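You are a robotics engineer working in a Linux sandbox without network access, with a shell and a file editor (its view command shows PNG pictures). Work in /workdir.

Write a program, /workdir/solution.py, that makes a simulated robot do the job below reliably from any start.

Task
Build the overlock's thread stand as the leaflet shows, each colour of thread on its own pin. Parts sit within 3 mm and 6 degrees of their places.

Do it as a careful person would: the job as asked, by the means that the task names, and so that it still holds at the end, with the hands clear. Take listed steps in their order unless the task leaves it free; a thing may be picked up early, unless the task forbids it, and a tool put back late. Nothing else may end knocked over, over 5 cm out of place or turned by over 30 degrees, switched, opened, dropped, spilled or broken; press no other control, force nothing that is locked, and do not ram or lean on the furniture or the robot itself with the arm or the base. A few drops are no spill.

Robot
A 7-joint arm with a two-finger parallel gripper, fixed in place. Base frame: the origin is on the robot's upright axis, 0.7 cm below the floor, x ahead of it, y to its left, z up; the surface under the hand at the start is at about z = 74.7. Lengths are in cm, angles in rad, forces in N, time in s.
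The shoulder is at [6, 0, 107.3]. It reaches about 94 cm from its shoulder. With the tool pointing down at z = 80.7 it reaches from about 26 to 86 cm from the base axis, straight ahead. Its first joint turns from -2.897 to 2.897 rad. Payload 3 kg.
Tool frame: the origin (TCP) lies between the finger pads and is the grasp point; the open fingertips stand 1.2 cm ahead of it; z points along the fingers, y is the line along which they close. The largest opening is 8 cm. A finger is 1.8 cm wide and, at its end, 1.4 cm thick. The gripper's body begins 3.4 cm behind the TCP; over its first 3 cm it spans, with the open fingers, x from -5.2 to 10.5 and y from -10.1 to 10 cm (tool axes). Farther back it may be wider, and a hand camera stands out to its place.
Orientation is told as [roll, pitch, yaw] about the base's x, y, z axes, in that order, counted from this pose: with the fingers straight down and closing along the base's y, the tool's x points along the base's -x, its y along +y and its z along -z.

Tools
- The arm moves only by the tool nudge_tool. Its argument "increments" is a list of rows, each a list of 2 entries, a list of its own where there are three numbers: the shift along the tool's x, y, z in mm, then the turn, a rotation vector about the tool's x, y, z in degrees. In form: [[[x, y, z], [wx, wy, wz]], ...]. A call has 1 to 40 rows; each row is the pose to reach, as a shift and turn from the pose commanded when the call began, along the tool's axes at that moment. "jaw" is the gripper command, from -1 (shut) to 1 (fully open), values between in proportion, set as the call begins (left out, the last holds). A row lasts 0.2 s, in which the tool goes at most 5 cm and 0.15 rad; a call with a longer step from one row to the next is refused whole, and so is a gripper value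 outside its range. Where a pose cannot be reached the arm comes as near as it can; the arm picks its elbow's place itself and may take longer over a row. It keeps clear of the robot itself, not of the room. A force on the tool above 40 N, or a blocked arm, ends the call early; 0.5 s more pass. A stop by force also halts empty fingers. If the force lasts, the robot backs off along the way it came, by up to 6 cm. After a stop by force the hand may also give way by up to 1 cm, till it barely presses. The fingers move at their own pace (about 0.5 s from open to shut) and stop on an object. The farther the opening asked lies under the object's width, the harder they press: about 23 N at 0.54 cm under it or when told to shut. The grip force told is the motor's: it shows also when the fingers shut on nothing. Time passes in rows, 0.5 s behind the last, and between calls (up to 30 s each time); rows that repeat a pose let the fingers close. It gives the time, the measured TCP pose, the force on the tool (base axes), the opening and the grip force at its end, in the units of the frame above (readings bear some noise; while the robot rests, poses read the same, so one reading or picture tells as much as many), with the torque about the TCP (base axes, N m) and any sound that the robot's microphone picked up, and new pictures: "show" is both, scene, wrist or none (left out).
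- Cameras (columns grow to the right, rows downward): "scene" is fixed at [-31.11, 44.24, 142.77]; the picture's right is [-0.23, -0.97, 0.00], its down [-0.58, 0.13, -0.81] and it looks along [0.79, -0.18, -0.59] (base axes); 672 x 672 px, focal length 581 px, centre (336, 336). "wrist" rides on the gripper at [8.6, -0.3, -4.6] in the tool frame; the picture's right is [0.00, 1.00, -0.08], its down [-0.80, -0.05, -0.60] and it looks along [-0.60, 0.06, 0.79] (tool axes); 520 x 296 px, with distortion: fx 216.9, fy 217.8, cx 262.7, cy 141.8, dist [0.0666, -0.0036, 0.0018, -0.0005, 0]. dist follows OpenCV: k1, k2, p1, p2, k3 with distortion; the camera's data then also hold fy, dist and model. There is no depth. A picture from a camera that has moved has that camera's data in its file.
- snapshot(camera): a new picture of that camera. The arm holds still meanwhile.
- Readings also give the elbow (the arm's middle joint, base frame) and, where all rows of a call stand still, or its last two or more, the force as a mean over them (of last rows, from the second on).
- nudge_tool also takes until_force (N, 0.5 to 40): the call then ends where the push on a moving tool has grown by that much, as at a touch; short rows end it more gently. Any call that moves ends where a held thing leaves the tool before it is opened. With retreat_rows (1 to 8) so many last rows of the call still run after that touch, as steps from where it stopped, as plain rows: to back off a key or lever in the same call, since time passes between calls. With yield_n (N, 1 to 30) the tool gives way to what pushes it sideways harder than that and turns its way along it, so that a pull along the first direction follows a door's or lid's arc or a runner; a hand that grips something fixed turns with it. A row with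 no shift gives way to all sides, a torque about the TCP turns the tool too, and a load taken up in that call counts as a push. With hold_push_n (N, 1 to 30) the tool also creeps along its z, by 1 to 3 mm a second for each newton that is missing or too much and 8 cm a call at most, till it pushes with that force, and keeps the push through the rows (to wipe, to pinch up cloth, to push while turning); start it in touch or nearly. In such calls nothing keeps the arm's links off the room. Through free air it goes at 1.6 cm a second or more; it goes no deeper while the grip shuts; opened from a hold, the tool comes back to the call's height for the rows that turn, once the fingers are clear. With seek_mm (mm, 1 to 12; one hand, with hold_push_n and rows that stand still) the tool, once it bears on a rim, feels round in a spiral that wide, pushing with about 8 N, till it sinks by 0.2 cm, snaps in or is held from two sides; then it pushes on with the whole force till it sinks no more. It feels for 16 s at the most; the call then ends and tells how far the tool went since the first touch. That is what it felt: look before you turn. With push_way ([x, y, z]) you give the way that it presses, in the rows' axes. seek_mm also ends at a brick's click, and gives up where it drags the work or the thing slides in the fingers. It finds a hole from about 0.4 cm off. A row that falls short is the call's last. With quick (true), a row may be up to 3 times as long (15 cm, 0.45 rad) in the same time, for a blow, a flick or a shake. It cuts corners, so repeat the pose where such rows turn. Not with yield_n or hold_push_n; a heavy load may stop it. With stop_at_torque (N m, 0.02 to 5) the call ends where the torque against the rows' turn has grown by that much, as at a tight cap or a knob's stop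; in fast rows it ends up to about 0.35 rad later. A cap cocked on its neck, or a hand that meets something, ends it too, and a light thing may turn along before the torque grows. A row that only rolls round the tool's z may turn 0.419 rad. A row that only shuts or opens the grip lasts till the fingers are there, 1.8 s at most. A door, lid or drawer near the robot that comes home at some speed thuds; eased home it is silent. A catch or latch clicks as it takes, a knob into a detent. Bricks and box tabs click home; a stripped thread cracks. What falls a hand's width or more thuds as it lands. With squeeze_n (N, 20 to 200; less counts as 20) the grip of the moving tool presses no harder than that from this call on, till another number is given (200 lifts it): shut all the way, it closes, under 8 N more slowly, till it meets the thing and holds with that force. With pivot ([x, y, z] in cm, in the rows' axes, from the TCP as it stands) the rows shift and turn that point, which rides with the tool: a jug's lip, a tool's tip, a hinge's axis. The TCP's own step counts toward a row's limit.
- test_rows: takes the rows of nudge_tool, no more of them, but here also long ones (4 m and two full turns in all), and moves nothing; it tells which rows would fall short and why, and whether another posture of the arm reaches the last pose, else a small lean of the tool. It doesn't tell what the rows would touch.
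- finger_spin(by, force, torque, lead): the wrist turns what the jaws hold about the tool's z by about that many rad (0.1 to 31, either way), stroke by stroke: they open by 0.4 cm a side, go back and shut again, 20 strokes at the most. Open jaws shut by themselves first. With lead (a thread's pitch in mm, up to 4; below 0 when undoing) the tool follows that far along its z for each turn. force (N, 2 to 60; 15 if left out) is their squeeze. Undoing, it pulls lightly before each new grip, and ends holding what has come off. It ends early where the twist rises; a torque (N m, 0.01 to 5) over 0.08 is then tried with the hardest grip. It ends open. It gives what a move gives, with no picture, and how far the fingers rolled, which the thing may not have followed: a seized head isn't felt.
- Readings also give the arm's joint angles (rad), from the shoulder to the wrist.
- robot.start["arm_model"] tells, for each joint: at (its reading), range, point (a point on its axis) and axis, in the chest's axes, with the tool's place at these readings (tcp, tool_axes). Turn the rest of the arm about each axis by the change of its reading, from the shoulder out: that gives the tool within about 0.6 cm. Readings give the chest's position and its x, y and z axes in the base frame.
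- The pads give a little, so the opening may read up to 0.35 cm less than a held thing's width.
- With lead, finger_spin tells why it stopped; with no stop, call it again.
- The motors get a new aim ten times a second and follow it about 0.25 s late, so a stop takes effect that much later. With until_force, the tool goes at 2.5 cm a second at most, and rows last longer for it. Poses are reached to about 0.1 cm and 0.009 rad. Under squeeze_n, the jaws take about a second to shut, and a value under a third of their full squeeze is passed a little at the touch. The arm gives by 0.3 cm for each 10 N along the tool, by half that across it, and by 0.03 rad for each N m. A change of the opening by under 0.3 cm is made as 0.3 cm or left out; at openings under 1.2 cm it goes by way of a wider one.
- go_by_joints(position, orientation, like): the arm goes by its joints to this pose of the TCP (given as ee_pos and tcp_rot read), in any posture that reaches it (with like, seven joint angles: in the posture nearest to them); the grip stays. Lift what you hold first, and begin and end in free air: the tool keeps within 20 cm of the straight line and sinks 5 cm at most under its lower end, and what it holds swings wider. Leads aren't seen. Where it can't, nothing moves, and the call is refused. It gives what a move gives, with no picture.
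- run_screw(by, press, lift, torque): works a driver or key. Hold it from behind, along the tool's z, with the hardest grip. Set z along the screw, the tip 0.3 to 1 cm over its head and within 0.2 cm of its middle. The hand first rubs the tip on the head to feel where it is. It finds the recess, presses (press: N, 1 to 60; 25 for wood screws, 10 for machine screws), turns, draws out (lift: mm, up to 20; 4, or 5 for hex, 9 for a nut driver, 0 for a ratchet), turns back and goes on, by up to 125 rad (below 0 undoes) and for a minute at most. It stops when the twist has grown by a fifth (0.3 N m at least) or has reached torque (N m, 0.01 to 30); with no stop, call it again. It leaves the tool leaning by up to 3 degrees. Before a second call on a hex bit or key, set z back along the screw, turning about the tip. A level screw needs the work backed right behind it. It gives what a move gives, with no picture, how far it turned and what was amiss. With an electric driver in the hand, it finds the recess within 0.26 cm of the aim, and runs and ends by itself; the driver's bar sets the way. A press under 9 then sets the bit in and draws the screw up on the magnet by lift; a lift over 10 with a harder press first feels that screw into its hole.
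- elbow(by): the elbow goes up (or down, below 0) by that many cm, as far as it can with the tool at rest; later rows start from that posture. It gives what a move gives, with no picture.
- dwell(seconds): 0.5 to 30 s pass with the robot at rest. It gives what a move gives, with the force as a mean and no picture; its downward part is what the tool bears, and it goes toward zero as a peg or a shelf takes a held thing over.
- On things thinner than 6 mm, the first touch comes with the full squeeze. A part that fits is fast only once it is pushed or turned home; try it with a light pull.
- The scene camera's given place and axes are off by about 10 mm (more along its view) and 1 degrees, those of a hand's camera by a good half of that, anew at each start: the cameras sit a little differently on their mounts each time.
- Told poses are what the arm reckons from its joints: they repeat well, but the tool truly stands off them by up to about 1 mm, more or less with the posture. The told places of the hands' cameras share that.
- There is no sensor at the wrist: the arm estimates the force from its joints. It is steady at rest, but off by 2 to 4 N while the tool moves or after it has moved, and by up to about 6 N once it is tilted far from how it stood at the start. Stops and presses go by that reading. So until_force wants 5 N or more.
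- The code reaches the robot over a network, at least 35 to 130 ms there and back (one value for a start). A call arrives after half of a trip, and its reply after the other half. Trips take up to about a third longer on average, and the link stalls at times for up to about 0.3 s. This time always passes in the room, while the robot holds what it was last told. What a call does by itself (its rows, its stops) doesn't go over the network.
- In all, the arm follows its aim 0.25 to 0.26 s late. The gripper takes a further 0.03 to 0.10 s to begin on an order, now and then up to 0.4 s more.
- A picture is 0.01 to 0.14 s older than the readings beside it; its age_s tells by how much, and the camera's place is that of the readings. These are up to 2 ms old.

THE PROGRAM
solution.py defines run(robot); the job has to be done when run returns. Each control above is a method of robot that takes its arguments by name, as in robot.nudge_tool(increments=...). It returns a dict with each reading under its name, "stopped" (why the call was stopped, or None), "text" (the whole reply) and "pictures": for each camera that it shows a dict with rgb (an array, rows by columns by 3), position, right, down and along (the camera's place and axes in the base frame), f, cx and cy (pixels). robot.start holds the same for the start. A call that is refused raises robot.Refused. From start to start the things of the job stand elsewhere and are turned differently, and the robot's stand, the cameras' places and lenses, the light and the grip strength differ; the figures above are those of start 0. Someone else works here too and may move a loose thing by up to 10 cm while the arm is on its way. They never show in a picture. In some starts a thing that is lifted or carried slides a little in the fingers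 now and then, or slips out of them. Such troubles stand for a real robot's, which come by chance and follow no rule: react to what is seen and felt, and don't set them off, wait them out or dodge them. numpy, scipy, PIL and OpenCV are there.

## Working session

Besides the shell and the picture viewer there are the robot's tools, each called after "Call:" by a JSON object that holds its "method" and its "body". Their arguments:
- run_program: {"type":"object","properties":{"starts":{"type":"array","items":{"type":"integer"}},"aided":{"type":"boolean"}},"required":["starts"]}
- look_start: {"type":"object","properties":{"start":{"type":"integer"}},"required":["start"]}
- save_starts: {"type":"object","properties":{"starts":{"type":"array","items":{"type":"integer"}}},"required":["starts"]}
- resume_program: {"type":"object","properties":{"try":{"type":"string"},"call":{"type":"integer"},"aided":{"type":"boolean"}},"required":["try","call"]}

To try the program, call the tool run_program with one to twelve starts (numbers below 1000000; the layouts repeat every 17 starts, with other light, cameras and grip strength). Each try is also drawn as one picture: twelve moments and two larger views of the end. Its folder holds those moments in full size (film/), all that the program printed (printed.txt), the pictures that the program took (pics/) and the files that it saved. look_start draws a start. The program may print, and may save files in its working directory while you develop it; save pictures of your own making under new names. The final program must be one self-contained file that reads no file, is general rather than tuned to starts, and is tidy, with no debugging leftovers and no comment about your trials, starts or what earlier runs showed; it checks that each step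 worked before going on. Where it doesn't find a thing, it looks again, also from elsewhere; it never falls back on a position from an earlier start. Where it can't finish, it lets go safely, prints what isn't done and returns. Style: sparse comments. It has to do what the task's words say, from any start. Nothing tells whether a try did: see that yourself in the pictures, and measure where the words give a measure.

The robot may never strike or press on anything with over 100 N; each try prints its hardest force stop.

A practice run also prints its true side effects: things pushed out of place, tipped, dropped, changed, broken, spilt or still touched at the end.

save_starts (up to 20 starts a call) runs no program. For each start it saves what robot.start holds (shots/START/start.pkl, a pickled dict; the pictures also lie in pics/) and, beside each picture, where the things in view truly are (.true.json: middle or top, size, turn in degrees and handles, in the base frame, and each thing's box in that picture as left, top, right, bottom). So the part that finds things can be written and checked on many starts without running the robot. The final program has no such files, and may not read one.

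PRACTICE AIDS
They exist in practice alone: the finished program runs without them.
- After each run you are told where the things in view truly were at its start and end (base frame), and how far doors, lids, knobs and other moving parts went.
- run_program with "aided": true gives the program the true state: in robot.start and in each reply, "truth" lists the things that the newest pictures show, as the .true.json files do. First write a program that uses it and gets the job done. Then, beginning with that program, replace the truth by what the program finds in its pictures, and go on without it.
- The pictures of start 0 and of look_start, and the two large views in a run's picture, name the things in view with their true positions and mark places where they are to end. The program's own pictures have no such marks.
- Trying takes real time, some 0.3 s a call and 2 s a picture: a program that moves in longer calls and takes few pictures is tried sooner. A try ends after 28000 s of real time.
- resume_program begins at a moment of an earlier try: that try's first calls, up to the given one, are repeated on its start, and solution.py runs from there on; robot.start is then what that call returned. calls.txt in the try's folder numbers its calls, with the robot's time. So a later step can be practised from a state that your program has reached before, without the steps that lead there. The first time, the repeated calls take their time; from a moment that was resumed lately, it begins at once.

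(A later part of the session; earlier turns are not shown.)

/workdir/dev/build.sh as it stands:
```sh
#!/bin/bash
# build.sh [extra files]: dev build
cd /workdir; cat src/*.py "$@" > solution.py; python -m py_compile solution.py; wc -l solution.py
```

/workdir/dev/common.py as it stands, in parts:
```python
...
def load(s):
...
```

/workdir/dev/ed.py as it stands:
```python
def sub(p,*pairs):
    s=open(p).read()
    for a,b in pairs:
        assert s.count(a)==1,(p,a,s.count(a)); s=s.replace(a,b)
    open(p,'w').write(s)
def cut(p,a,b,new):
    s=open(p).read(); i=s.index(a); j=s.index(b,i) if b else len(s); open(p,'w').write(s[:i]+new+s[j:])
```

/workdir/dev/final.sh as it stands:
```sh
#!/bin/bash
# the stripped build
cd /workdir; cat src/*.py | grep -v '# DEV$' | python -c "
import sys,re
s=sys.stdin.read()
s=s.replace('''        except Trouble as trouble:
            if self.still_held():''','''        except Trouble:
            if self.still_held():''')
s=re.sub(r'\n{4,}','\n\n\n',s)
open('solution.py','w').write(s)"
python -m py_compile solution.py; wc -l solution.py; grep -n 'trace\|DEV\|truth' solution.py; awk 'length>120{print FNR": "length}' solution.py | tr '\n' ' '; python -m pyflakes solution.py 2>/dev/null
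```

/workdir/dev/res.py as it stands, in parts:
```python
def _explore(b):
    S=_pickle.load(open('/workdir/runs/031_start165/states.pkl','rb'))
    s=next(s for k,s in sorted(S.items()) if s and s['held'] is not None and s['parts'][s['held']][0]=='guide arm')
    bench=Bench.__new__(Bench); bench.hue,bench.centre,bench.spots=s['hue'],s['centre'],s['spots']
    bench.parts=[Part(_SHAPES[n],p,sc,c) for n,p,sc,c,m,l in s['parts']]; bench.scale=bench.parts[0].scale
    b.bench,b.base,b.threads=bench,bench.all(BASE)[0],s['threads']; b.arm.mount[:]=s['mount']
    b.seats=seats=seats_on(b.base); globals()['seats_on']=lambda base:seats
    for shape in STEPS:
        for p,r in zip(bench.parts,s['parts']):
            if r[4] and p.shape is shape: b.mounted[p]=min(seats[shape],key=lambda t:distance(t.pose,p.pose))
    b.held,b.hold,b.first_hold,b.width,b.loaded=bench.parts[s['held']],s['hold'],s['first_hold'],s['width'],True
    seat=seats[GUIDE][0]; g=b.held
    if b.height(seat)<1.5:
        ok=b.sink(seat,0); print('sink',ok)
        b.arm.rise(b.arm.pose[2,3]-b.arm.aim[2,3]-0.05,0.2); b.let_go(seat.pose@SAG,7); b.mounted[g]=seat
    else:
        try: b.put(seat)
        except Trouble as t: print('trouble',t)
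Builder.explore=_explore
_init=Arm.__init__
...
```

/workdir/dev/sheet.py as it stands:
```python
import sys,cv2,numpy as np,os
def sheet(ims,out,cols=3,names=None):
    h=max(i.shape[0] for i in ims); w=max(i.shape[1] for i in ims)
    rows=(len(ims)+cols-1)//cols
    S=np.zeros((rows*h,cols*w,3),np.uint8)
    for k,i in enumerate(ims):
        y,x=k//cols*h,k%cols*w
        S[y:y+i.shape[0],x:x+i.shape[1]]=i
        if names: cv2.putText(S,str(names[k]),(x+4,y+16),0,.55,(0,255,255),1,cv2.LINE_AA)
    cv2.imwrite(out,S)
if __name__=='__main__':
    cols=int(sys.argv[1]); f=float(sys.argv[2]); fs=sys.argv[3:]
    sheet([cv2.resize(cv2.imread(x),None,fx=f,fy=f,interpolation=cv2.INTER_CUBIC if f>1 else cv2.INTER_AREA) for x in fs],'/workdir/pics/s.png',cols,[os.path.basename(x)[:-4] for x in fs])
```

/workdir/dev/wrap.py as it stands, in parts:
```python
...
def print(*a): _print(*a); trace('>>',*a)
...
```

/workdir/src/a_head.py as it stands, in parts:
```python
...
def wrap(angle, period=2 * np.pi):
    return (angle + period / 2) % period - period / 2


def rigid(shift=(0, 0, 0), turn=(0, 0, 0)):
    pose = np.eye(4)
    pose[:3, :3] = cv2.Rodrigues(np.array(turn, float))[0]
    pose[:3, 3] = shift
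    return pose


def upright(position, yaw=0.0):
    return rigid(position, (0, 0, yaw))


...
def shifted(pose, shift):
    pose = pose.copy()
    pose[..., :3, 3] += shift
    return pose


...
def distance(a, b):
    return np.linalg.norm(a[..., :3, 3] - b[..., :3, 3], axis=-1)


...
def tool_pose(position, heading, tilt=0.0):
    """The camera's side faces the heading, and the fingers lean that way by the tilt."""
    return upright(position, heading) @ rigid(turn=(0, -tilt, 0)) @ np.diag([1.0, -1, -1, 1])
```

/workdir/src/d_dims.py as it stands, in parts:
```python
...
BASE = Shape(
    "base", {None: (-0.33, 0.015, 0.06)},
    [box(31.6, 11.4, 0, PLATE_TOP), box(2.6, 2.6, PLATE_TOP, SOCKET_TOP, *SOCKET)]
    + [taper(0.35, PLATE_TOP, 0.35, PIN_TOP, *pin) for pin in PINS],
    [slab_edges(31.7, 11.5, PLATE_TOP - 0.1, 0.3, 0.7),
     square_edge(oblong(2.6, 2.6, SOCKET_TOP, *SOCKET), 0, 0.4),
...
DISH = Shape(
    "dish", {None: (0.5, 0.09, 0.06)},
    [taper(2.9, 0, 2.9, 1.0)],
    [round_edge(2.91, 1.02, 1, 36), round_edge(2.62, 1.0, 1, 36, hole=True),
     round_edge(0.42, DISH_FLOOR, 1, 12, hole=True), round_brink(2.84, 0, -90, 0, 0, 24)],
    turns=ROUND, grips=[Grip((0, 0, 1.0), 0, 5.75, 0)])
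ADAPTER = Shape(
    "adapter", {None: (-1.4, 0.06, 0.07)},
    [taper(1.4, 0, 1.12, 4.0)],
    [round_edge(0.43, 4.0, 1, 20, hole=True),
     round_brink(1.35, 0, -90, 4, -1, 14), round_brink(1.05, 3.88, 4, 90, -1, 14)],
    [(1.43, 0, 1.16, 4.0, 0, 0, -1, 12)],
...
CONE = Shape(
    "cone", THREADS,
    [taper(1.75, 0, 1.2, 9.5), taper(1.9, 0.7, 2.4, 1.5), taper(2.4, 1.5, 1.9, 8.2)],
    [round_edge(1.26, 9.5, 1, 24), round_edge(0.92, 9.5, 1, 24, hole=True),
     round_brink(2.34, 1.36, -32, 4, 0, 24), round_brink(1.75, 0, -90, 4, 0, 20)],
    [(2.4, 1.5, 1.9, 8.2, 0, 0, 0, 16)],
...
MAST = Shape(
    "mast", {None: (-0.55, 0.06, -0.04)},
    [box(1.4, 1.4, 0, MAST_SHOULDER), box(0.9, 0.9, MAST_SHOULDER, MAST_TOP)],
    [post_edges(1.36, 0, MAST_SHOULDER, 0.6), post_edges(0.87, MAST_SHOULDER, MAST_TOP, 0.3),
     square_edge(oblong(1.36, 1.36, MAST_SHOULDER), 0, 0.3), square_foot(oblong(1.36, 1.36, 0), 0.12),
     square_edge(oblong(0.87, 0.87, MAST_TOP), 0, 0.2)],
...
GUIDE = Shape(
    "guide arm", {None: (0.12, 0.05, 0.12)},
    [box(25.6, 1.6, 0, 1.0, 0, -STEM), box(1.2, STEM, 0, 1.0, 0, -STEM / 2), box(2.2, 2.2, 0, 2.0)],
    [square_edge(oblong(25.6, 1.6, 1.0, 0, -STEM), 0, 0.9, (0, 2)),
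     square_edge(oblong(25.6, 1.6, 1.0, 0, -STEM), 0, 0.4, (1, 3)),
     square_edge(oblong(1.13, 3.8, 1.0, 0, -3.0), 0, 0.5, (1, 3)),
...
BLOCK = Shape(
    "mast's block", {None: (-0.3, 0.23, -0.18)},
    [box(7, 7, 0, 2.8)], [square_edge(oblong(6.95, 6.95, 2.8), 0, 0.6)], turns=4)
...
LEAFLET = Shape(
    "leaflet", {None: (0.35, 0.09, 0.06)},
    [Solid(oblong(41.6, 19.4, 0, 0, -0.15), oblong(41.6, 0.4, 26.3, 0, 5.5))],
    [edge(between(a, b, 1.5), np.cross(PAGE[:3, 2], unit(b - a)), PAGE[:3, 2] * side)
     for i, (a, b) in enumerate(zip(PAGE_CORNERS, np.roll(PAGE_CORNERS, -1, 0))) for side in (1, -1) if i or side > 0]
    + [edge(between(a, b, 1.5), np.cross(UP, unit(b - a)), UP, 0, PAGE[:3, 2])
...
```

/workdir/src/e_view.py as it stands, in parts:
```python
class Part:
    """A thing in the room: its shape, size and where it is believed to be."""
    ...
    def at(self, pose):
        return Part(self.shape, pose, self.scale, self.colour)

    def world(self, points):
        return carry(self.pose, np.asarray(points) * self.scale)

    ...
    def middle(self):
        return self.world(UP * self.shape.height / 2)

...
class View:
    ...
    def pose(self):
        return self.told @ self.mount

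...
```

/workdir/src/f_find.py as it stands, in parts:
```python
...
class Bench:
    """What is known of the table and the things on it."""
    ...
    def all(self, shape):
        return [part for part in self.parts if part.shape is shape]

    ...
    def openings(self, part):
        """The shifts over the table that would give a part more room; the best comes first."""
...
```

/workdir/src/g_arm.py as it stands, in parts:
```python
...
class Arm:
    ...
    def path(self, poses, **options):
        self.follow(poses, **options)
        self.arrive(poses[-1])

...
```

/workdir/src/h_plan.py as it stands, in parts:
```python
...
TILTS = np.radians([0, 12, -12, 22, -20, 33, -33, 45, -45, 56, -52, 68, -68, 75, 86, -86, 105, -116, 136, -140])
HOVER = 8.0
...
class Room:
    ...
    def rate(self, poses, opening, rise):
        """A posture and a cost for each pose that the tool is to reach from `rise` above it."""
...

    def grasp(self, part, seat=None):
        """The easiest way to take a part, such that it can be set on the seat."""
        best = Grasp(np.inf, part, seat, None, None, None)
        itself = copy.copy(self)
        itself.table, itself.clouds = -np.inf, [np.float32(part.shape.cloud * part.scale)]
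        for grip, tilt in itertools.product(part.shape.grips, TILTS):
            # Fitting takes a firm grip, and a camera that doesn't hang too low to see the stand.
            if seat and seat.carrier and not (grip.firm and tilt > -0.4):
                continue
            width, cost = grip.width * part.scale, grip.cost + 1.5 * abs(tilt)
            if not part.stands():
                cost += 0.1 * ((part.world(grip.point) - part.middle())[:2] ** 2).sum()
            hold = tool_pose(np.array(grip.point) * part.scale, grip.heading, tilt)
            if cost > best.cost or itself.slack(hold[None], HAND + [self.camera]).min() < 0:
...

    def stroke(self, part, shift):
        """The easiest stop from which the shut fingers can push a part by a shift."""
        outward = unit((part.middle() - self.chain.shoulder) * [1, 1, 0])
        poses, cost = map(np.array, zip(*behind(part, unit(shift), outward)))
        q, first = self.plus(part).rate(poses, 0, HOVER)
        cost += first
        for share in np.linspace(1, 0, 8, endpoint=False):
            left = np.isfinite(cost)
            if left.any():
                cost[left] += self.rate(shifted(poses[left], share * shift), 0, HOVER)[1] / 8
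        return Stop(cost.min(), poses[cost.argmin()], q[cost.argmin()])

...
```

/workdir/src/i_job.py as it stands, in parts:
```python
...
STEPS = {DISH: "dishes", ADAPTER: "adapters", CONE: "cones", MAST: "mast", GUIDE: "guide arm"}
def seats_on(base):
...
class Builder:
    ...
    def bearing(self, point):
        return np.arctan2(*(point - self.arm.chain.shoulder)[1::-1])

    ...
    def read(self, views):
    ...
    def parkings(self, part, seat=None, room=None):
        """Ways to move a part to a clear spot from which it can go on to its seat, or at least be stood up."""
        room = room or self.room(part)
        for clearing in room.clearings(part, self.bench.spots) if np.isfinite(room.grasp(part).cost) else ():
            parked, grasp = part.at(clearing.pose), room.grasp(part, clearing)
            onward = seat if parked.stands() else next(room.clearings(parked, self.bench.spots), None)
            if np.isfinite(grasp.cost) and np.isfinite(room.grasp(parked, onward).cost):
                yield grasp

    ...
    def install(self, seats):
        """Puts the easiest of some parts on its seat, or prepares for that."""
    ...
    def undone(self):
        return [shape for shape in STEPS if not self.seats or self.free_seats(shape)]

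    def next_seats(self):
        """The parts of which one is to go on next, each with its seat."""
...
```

View /workdir/runs/035_start184/film.png

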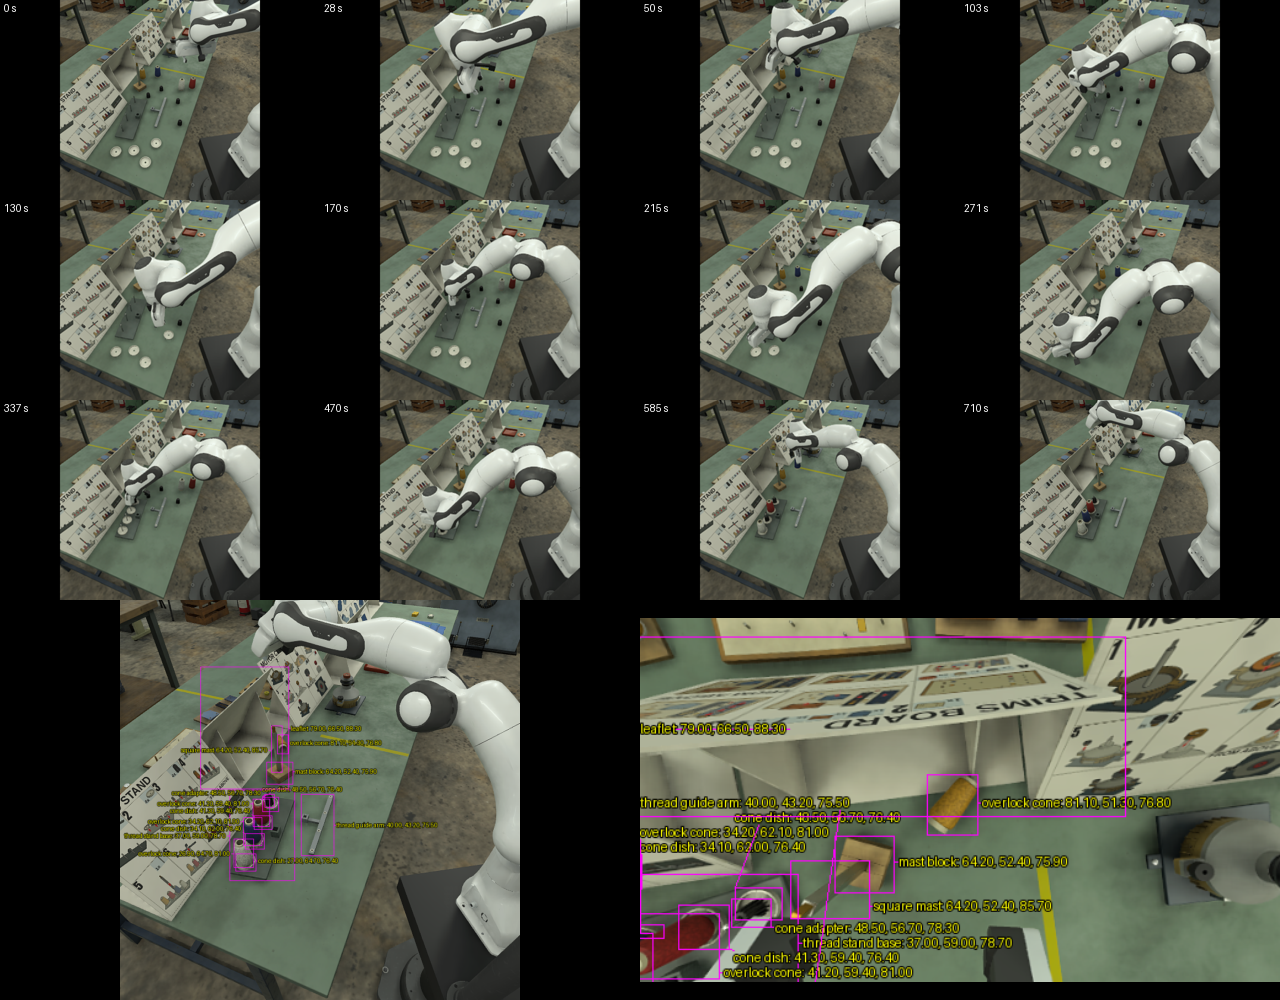

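```bash
cd /workdir/dev && cat common.py | head -50 && cat > far.py <<'EOF'
from common import *
import common
run=sys.argv[1]
start,_=pickle.load(open(f'/workdir/runs/{run}/log.pkl','rb'))
S=pickle.load(open(f'/workdir/runs/{run}/states.pkl','rb')); s=S[max(S)]
class R: pass
R.start=start
B=Builder(R); SH={x.name:x for x in (BASE,DISH,ADAPTER,CONE,MAST,GUIDE,BLOCK,LEAFLET)}
b=B.bench=Bench.__new__(Bench); b.hue,b.centre,b.spots=s['hue'],s['centre'],s['spots']
b.parts=[Part(SH[n],p,sc,c) for n,p,sc,c,m,l in s['parts']]; b.scale=b.parts[0].scale
B.base,B.threads=b.all(BASE)[0],s['threads']; B.seats=seats_on(B.base)
for shape in STEPS:
    for p,r in zip(b.parts,s['parts']):
        if r[4] and p.shape is shape: B.mounted[p]=min(B.seats[shape],key=lambda t:distance(t.pose,p.pose))
p=b.parts[-1]
if __name__=='__main__':
    print(p,p.middle(),p.pose[:3,2],'table',b.table,'tip r',np.linalg.norm((p.world((0,0,9.5))-B.arm.chain.shoulder)[:2]),'bearing',np.degrees(B.bearing(p.middle())))
    for name,room in (('all',B.room(p)),('no mast',B.room(p,*b.all(MAST))),('no leaflets',B.room(p,*b.all(LEAFLET))),('nothing',B.room(*b.parts[1:]))):
        g=room.grasp(p); print(name,g.cost,g.grip,g.stop and g.stop.pose[:3,2])
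        print('  strokes',[(sh.round(0).tolist(),round(c,1)) for sh in b.openings(p)[:25] for c in [room.stroke(p,sh).cost] if np.isfinite(c)][:4],len(b.openings(p)))
EOF
timeout 550 python far.py 035_start184
```

```text
import pickle,sys,glob,json,time
sys.path.insert(0,'/workdir/dev')
from sheet import sheet
for _f in sorted(glob.glob('/workdir/src/*.py')): exec(compile(open(_f).read(),_f,'exec'))
np.set_printoptions(precision=3,suppress=True,linewidth=170)
SETS={0:'runs/004_start0',**{s:f'runs/005_start{s}' for s in (1,5,8,9,12,14)}}
def truth_parts(truth):
    base=[t for t in truth if t['name']=='thread stand base'][0]; s=base['size'][0]/31.6; out=[]
    K={'thread stand base':BASE,'cone dish':DISH,'cone adapter':ADAPTER,'overlock cone':CONE,'square mast':MAST,'thread guide arm':GUIDE,'mast block':BLOCK}
    for t in truth:
        if t['name'] in K and t['tilt']<5:
            pose=upright([*t['centre'][:2],t['foot_top_z'][0] if abs(t['foot_top_z'][0]-base['foot_top_z'][0])>.3 else base['foot_top_z'][0]],np.radians(t['yaw']))
            if K[t['name']] is GUIDE: pose=pose@rigid((0,2.8*s,0))
            out.append(Part(K[t['name']],pose,s))
    return out
def tool_of(o): return rigid(o['ee_pos'],Rotation.from_euler('xyz',o['tcp_rot']).as_rotvec())@np.diag([-1.,1,-1,1])
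def load(s):
    L=pickle.load(open('/workdir/'+SETS[s]+'/log.pkl','rb')); mount=np.eye(4)
    key=lambda o:[t['centre'] for t in o['truth'] if t['name']=='overlock cone']
    L=[(t,o) for t,o in L if np.abs(np.array(key(o))-key(L[0][1])).max()<.3]
    views=[View(o['pictures']['wrist'],mount,tool_of(o),o['gripper_width']) for t,o in L]
    for v,(t,o) in zip(views,L): v.tag=t
    tr=list(L[0][1]['truth'])
    for t,o in L:
        for x in o['truth']:
            if not any(y['name']==x['name'] and np.abs(np.array(x['centre'])-y['centre']).max()<1 for y in tr): tr.append(x)
    return L,views,tr
def draw(view,parts,k=3,roi=None,sight=True,reach=1.5):
    im=cv2.resize(np.uint8(np.clip(view.rgb[...,::-1]*(130/max(60,np.median(view.rgb))),0,255)),None,fx=k,fy=k,interpolation=cv2.INTER_CUBIC)
    for p in parts:
        S=Sighting(p,view,parts,reach)
        if not len(S.edges): continue
        px=view.project(p.world(S.edges['point']))
        for a,b,w in zip(px,S.targets,S.agreement()):
            cv2.circle(im,tuple(np.rint(((a+.5)*k-.5)*16).astype(int)),16,(0,255,0) if w>.4 else (0,0,255),-1,cv2.LINE_AA,4)
    if roi is not None:
        c=np.rint((view.project(np.array(roi[0]))+.5)*k).astype(int); h=roi[1]//2
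        c=np.clip(c,0,im.shape[1::-1])
        im=cv2.copyMakeBorder(im,h,h,h,h,0)[c[1]:c[1]+2*h,c[0]:c[0]+2*h]
    return im
def shot(s):
    st=pickle.load(open(f'/workdir/shots/{s}/start.pkl','rb')); tr=[]
    for c in('scene','wrist'):
        j=json.load(open(f'/workdir/shots/{s}/pics/000_{c}.true.json')); j=j if isinstance(j,list) else j['things']
        for x in j:
            if not any(y['centre']==x['centre'] for y in tr): tr.append(x)
    return st,tr
trace=lambda *a,**k:None
SHAPES={s.name:s for s in (BASE,DISH,ADAPTER,CONE,MAST,GUIDE,BLOCK,LEAFLET)}
class Look: pass
yellow cone [81.177 51.225 76.884] [ 0.965  0.259 -0.039] table 74.52177632410682 tip r 95.40042540218091 bearing 34.27502695659094
all inf None None
  strokes [] 26
no mast inf None None
  strokes [([2.0, -9.0, 0.0], np.float64(16.8)), ([3.0, -12.0, 0.0], np.float64(16.7)), ([2.0, -6.0, 0.0], np.float64(16.9)), ([1.0, -3.0, 0.0], np.float64(17.1))] 26
no leaflets inf None None
  strokes [] 26
nothing inf None None
  strokes [([2.0, -9.0, 0.0], np.float64(14.9)), ([3.0, -12.0, 0.0], np.float64(14.9)), ([2.0, -6.0, 0.0], np.float64(14.9)), ([1.0, -3.0, 0.0], np.float64(14.9))] 26
```

```bash
cd /workdir/dev && cat > far2.py <<'EOF'
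from far import *
sh=B.arm.chain.shoulder
print('foot r',np.linalg.norm((p.world((0,0,0))-sh)[:2]))
room=B.room(*b.parts[1:]); be=B.bearing(p.middle())
for tilt in (0.2,0.4,0.6,0.7,0.8,0.9):
    out=[]
    for head,t in ((be,tilt),(be+np.pi,-tilt)):
        rs=np.arange(80,93,.25); poses=np.array([tool_pose([sh[0]+r*np.cos(be),sh[1]+r*np.sin(be),b.table+2.6],head,t) for r in rs])
        ok=np.isfinite(room.rate(poses,7,HOVER)[1]); out.append(rs[ok].max() if ok.any() else None)
    print(tilt,out)
foot=p.world((0,0,1.1))
for a in (0.1,0.2,0.33):
    q=p.at(rigid(foot,(0,0,a))@shifted(p.pose,-foot))
    print(a,[(n,round(g.cost,1),g.grip and g.grip.point) for n,r in (('all',B.room(p)),('no mast',B.room(p,*b.all(MAST))),('nothing',room)) for g in [r.grasp(q)]])
EOF
timeout 550 python far2.py 035_start184
```

```text
foot r 86.57765707856711
0.2 [np.float64(83.5), np.float64(83.5)]
0.4 [np.float64(86.25), np.float64(86.25)]
0.6 [np.float64(88.25), None]
0.7 [np.float64(88.75), None]
0.8 [np.float64(89.25), None]
0.9 [None, None]
0.1 [('all', inf, None), ('no mast', inf, None), ('nothing', inf, None)]
0.2 [('all', inf, None), ('no mast', inf, None), ('nothing', inf, None)]
0.33 [('all', inf, None), ('no mast', np.float64(13.0), (0, 0, 1.1)), ('nothing', np.float64(12.0), (0, 0, 1.1))]
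```

```bash
cd /workdir && python - <<'EOF'
import sys; sys.path.insert(0,'dev')
from ed import sub
sub('src/h_plan.py',
("    def grasp(self, part, seat=None):","    def grasp(self, part, seat=None, grips=None):"),
("itertools.product(part.shape.grips, TILTS)","itertools.product(grips or part.shape.grips, TILTS)"),
("""    def stroke(self, part, shift):
""","""    def fetch(self, part, seat=None):
        \"\"\"A way to take a part just to move it; if need be, a lying one is taken askew by its near end.\"\"\"
        grasp, shoulder = self.grasp(part, seat), self.chain.shoulder
        if np.isfinite(grasp.cost) or abs(part.pose[2, 2]) > 0.5:
            return grasp
        grip = min(part.shape.grips, key=lambda grip: np.linalg.norm(part.world(grip.point) - shoulder))
        end = part.world(grip.point)
        skew = np.clip(wrap(np.arctan2(*(end - shoulder)[1::-1]) - np.arctan2(*part.pose[1::-1, 2]), np.pi), -0.5, 0.5)
        in_line = part.at(upright(end, skew) @ shifted(part.pose, -end))
        return self.grasp(in_line, seat, [grip._replace(width=grip.width + 1.5 * abs(skew))])._replace(part=part)

    def stroke(self, part, shift):
"""))
sub('src/i_job.py',
("if np.isfinite(room.grasp(part).cost) else ():","if np.isfinite(room.fetch(part).cost) else ():"),
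("part.at(clearing.pose), room.grasp(part, clearing)","part.at(clearing.pose), room.fetch(part, clearing)"))
s=open('dev/res.py').read()
s=s.replace('031_start165','035_start184')
a=s.index("    s=next("); b=s.index("    bench=Bench"); s=s[:a]+"    s=S[max(S)]\n"+s[b:]
a=s.index("    b.held,b.hold"); b=s.index("Builder.explore="); s=s[:a]+s[b:]
open('dev/res2.py','w').write(s)
EOF
bash dev/build.sh dev/wrap.py dev/res2.py; tail -2 runs/035_start184/calls.txt
cd dev; cat > far3.py <<'EOF'
from far import *
def move(g):
    print('  move',g.part,'cost',round(g.cost,1),g.grip.point,'z',g.stop.pose[:3,2].round(1),'up',g.seat.pose[2,2].round(1),'SEAT' if g.seat.carrier else '',round(time.time()-t0)); g.part.pose=g.seat.pose; B.mounted.pop(g.part,None); return True
B.move=move; t0=time.time()
for i in range(8):
    if B.undone(): B.install(B.next_seats())
EOF
timeout 500 python far3.py 035_start184
```

```text
2120 solution.py
376 698.2 s nudge_tool
377 710.4 s nudge_tool
  move mast cost 0.1 (0, 0, 18.5) z [ 0.  0. -1.] up 1.0  6
  move yellow cone cost 14.1 (0, 0, 1.1) z [ 0.6  0.4 -0.7] up -0.1  10
  move yellow cone cost 6.9 (0, 0, 7.3) z [-0.3  0.  -0.9] up 1.0 SEAT 10
  move mast cost 0.1 (0, 0, 18.5) z [ 0.  0. -1.] up 1.0 SEAT 10
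  move guide arm cost 2.9 (0, 0, 1.0) z [ 0.1  0.2 -1. ] up 1.0 SEAT 10
```

Call:
{"method": "resume_program", "body": {"try": "035_start184", "call": 376, "aided": true}}

```text
start 184: the program ran to its end; ended at 966 s after 128 calls; force stops 0; side effects: none; picture: runs/036_start184/film.png
truly, at the start (base frame, cm): thread stand base middle [37.0, 59.0, 78.7], turned 160.0 degrees; cone dish middle [14.3, 59.0, 75.0], turned 137.0 degrees; cone adapter middle [27.1, 30.9, 76.5], turned 111.0 degrees; overlock cone middle [74.7, 49.3, 79.2], turned -77.0 degrees; cone dish middle [6.9, 53.5, 75.0], turned 47.0 degrees; cone adapter middle [44.5, 28.1, 76.5], turned -153.0 degrees; overlock cone middle [57.6, 14.6, 79.2], turned 153.0 degrees; cone dish middle [15.1, 68.5, 75.0], turned 179.0 degrees; cone adapter middle [58.6, 37.2, 76.5], turned 84.0 degrees; overlock cone middle [75.4, 37.4, 79.2], turned 173.0 degrees; cone dish middle [16.7, 46.7, 75.0], turned -51.0 degrees; cone adapter middle [53.3, 47.2, 76.5], turned 100.0 degrees; overlock cone middle [57.6, 22.6, 79.2], turned 57.0 degrees; square mast middle [64.2, 52.4, 85.7], turned 117.0 degrees; thread guide arm middle [40.0, 43.2, 75.5], turned -24.0 degrees
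truly, at the end (base frame, cm): thread stand base middle [37.0, 59.0, 78.7], turned 160.0 degrees; cone dish middle [34.1, 62.0, 76.4], turned 132.0 degrees; overlock cone middle [48.5, 56.6, 81.0], turned 43.0 degrees; cone dish middle [41.3, 59.4, 76.4], turned 43.0 degrees; overlock cone middle [41.2, 59.4, 81.0], turned 147.0 degrees; cone dish middle [27.0, 64.7, 76.4], turned 173.0 degrees; overlock cone middle [34.2, 62.1, 81.0], turned 107.0 degrees; cone dish middle [48.5, 56.8, 76.4], turned -59.0 degrees; overlock cone middle [26.9, 64.7, 81.0], turned -114.0 degrees; square mast middle [35.8, 55.6, 86.3], turned 160.0 degrees; thread guide arm middle [36.9, 58.4, 95.4], turned 160.0 degrees; leaflet middle [36.4, 81.5, 88.3], turned -30.0 degrees
The leaflet shows: yellow, red, blue, white
The thread stand is built.
```

```bash
cd /workdir && grep -E 'yellow|>>|grip|down|seen mast' runs/036_start184/log.txt | cut -c1-140 | head -50
```

```text
0 >> The leaflet shows: yellow, red, blue, white
6 seen mast 0.7 [-0.03 -0.06] | err [ 0.03 -0.08  0.05] tilt 0.0/0 yaw -1.1
9 grip mast -0.02 0.1 tilt 0
16 down mast 0.0 [ 0.06  0.02 -0.09] 0.003 [-2.2 -1.2  1.1]
20 seen mast 0.78 [ 0.01 -0.05] | err [ 0.11 -0.11  0.13] tilt 0.0/0 yaw -2.3
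25 seen yellow cone 0.88 [-0.01  0.13] | err [0.08 0.01 0.08] tilt 92.2/91
28 grip yellow cone -0.52 14.1 tilt 44
34 hold yellow cone 0.08 0.31 30 0.7 SLID 36 | err [ 0.97  0.04 -0.34] tilt 91.7/94
36 hold yellow cone 0.6 0.6 36 0.86  0 | err [ 0.89  0.09 -0.4 ] tilt 94.1/96
39 hold yellow cone 0.48 0.49 36 0.86 SLID 6 | err [ 0.93  0.04 -0.26] tilt 93.7/94
39 down yellow cone 0.0 [-0.07  0.05 -0.42] 0.012 [-0.9 -2.1 -1.4]
43 seen yellow cone 0.43 [-0.01  0.11] | err [ 0.97 -0.06  0.13] tilt 94.0/94
49 seen yellow cone 0.38 [-0.52 -0.23] | err [ 0.47 -0.11  0.13] tilt 94.0/94
52 grip yellow cone -0.13 6.9 tilt -19
58 hold yellow cone 0.39 0.53 32 0.34 SLID 11 | err [-0.07  0.01  0.04] tilt 0.1/1
60 hold yellow cone 0.63 0.63 32 0.33  0 | err [-0.    0.04  0.09] tilt 0.1/1
62 hold yellow cone 0.62 0.62 32 0.34  0 | err [0.   0.02 0.01] tilt 0.1/1
63 enter yellow cone 0.02 [ 0.9 -0.8  1.9] [0. 0. 0.]
66 hold yellow cone 0.61 0.61 32 0.33  0 | err [ 0.01 -0.    0.01] tilt 0.1/1
66 down yellow cone 0.0 [0.03 0.06 0.04] 0.003 [-0.5 -0.4  2.1]
70 seen yellow cone 0.0 [0. 0.] | err [-0.01  0.03 -0.03] tilt 0.0/0
72 seen yellow cone 0.89 [ 0.12 -0.02] | err [ 0.11  0.01 -0.03] tilt 0.0/0
76 seen mast 0.63 [0.11 0.07] | err [ 0.22 -0.03  0.13] tilt 0.0/0 yaw -3.7
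79 grip mast -0.05 0.1 tilt 0
92 down mast 0.0 [0.04 0.03 0.1 ] 0.003 [-2.3 -1.4 -0.1]
96 seen mast 0.74 [ 0.   -0.01] | err [0.11 0.01 0.04] tilt 0.0/0 yaw -2.2
104 grip guide arm -0.01 2.9 tilt -12
120 down guide arm 0.0 [-0.01 -0.08 -0.11] 0.007 [-2.7 -0.9  1.7]
127 seen yellow cone 0.89 [-0.11  0.02] | err [ 0.18  0.04 -0.03] tilt 0.0/0
127 >> The thread stand is built.
```

```bash
cd /workdir && sed -i 's/grip.width + 1.5 \* abs(skew)/grip.width + 1.2 * abs(skew)/' src/h_plan.py && bash dev/final.sh && cp solution.py bak/solution_037.py && rm -rf bak/src_c9b && cp -r src bak/src_c9b
```

```text
2031 solution.py
```

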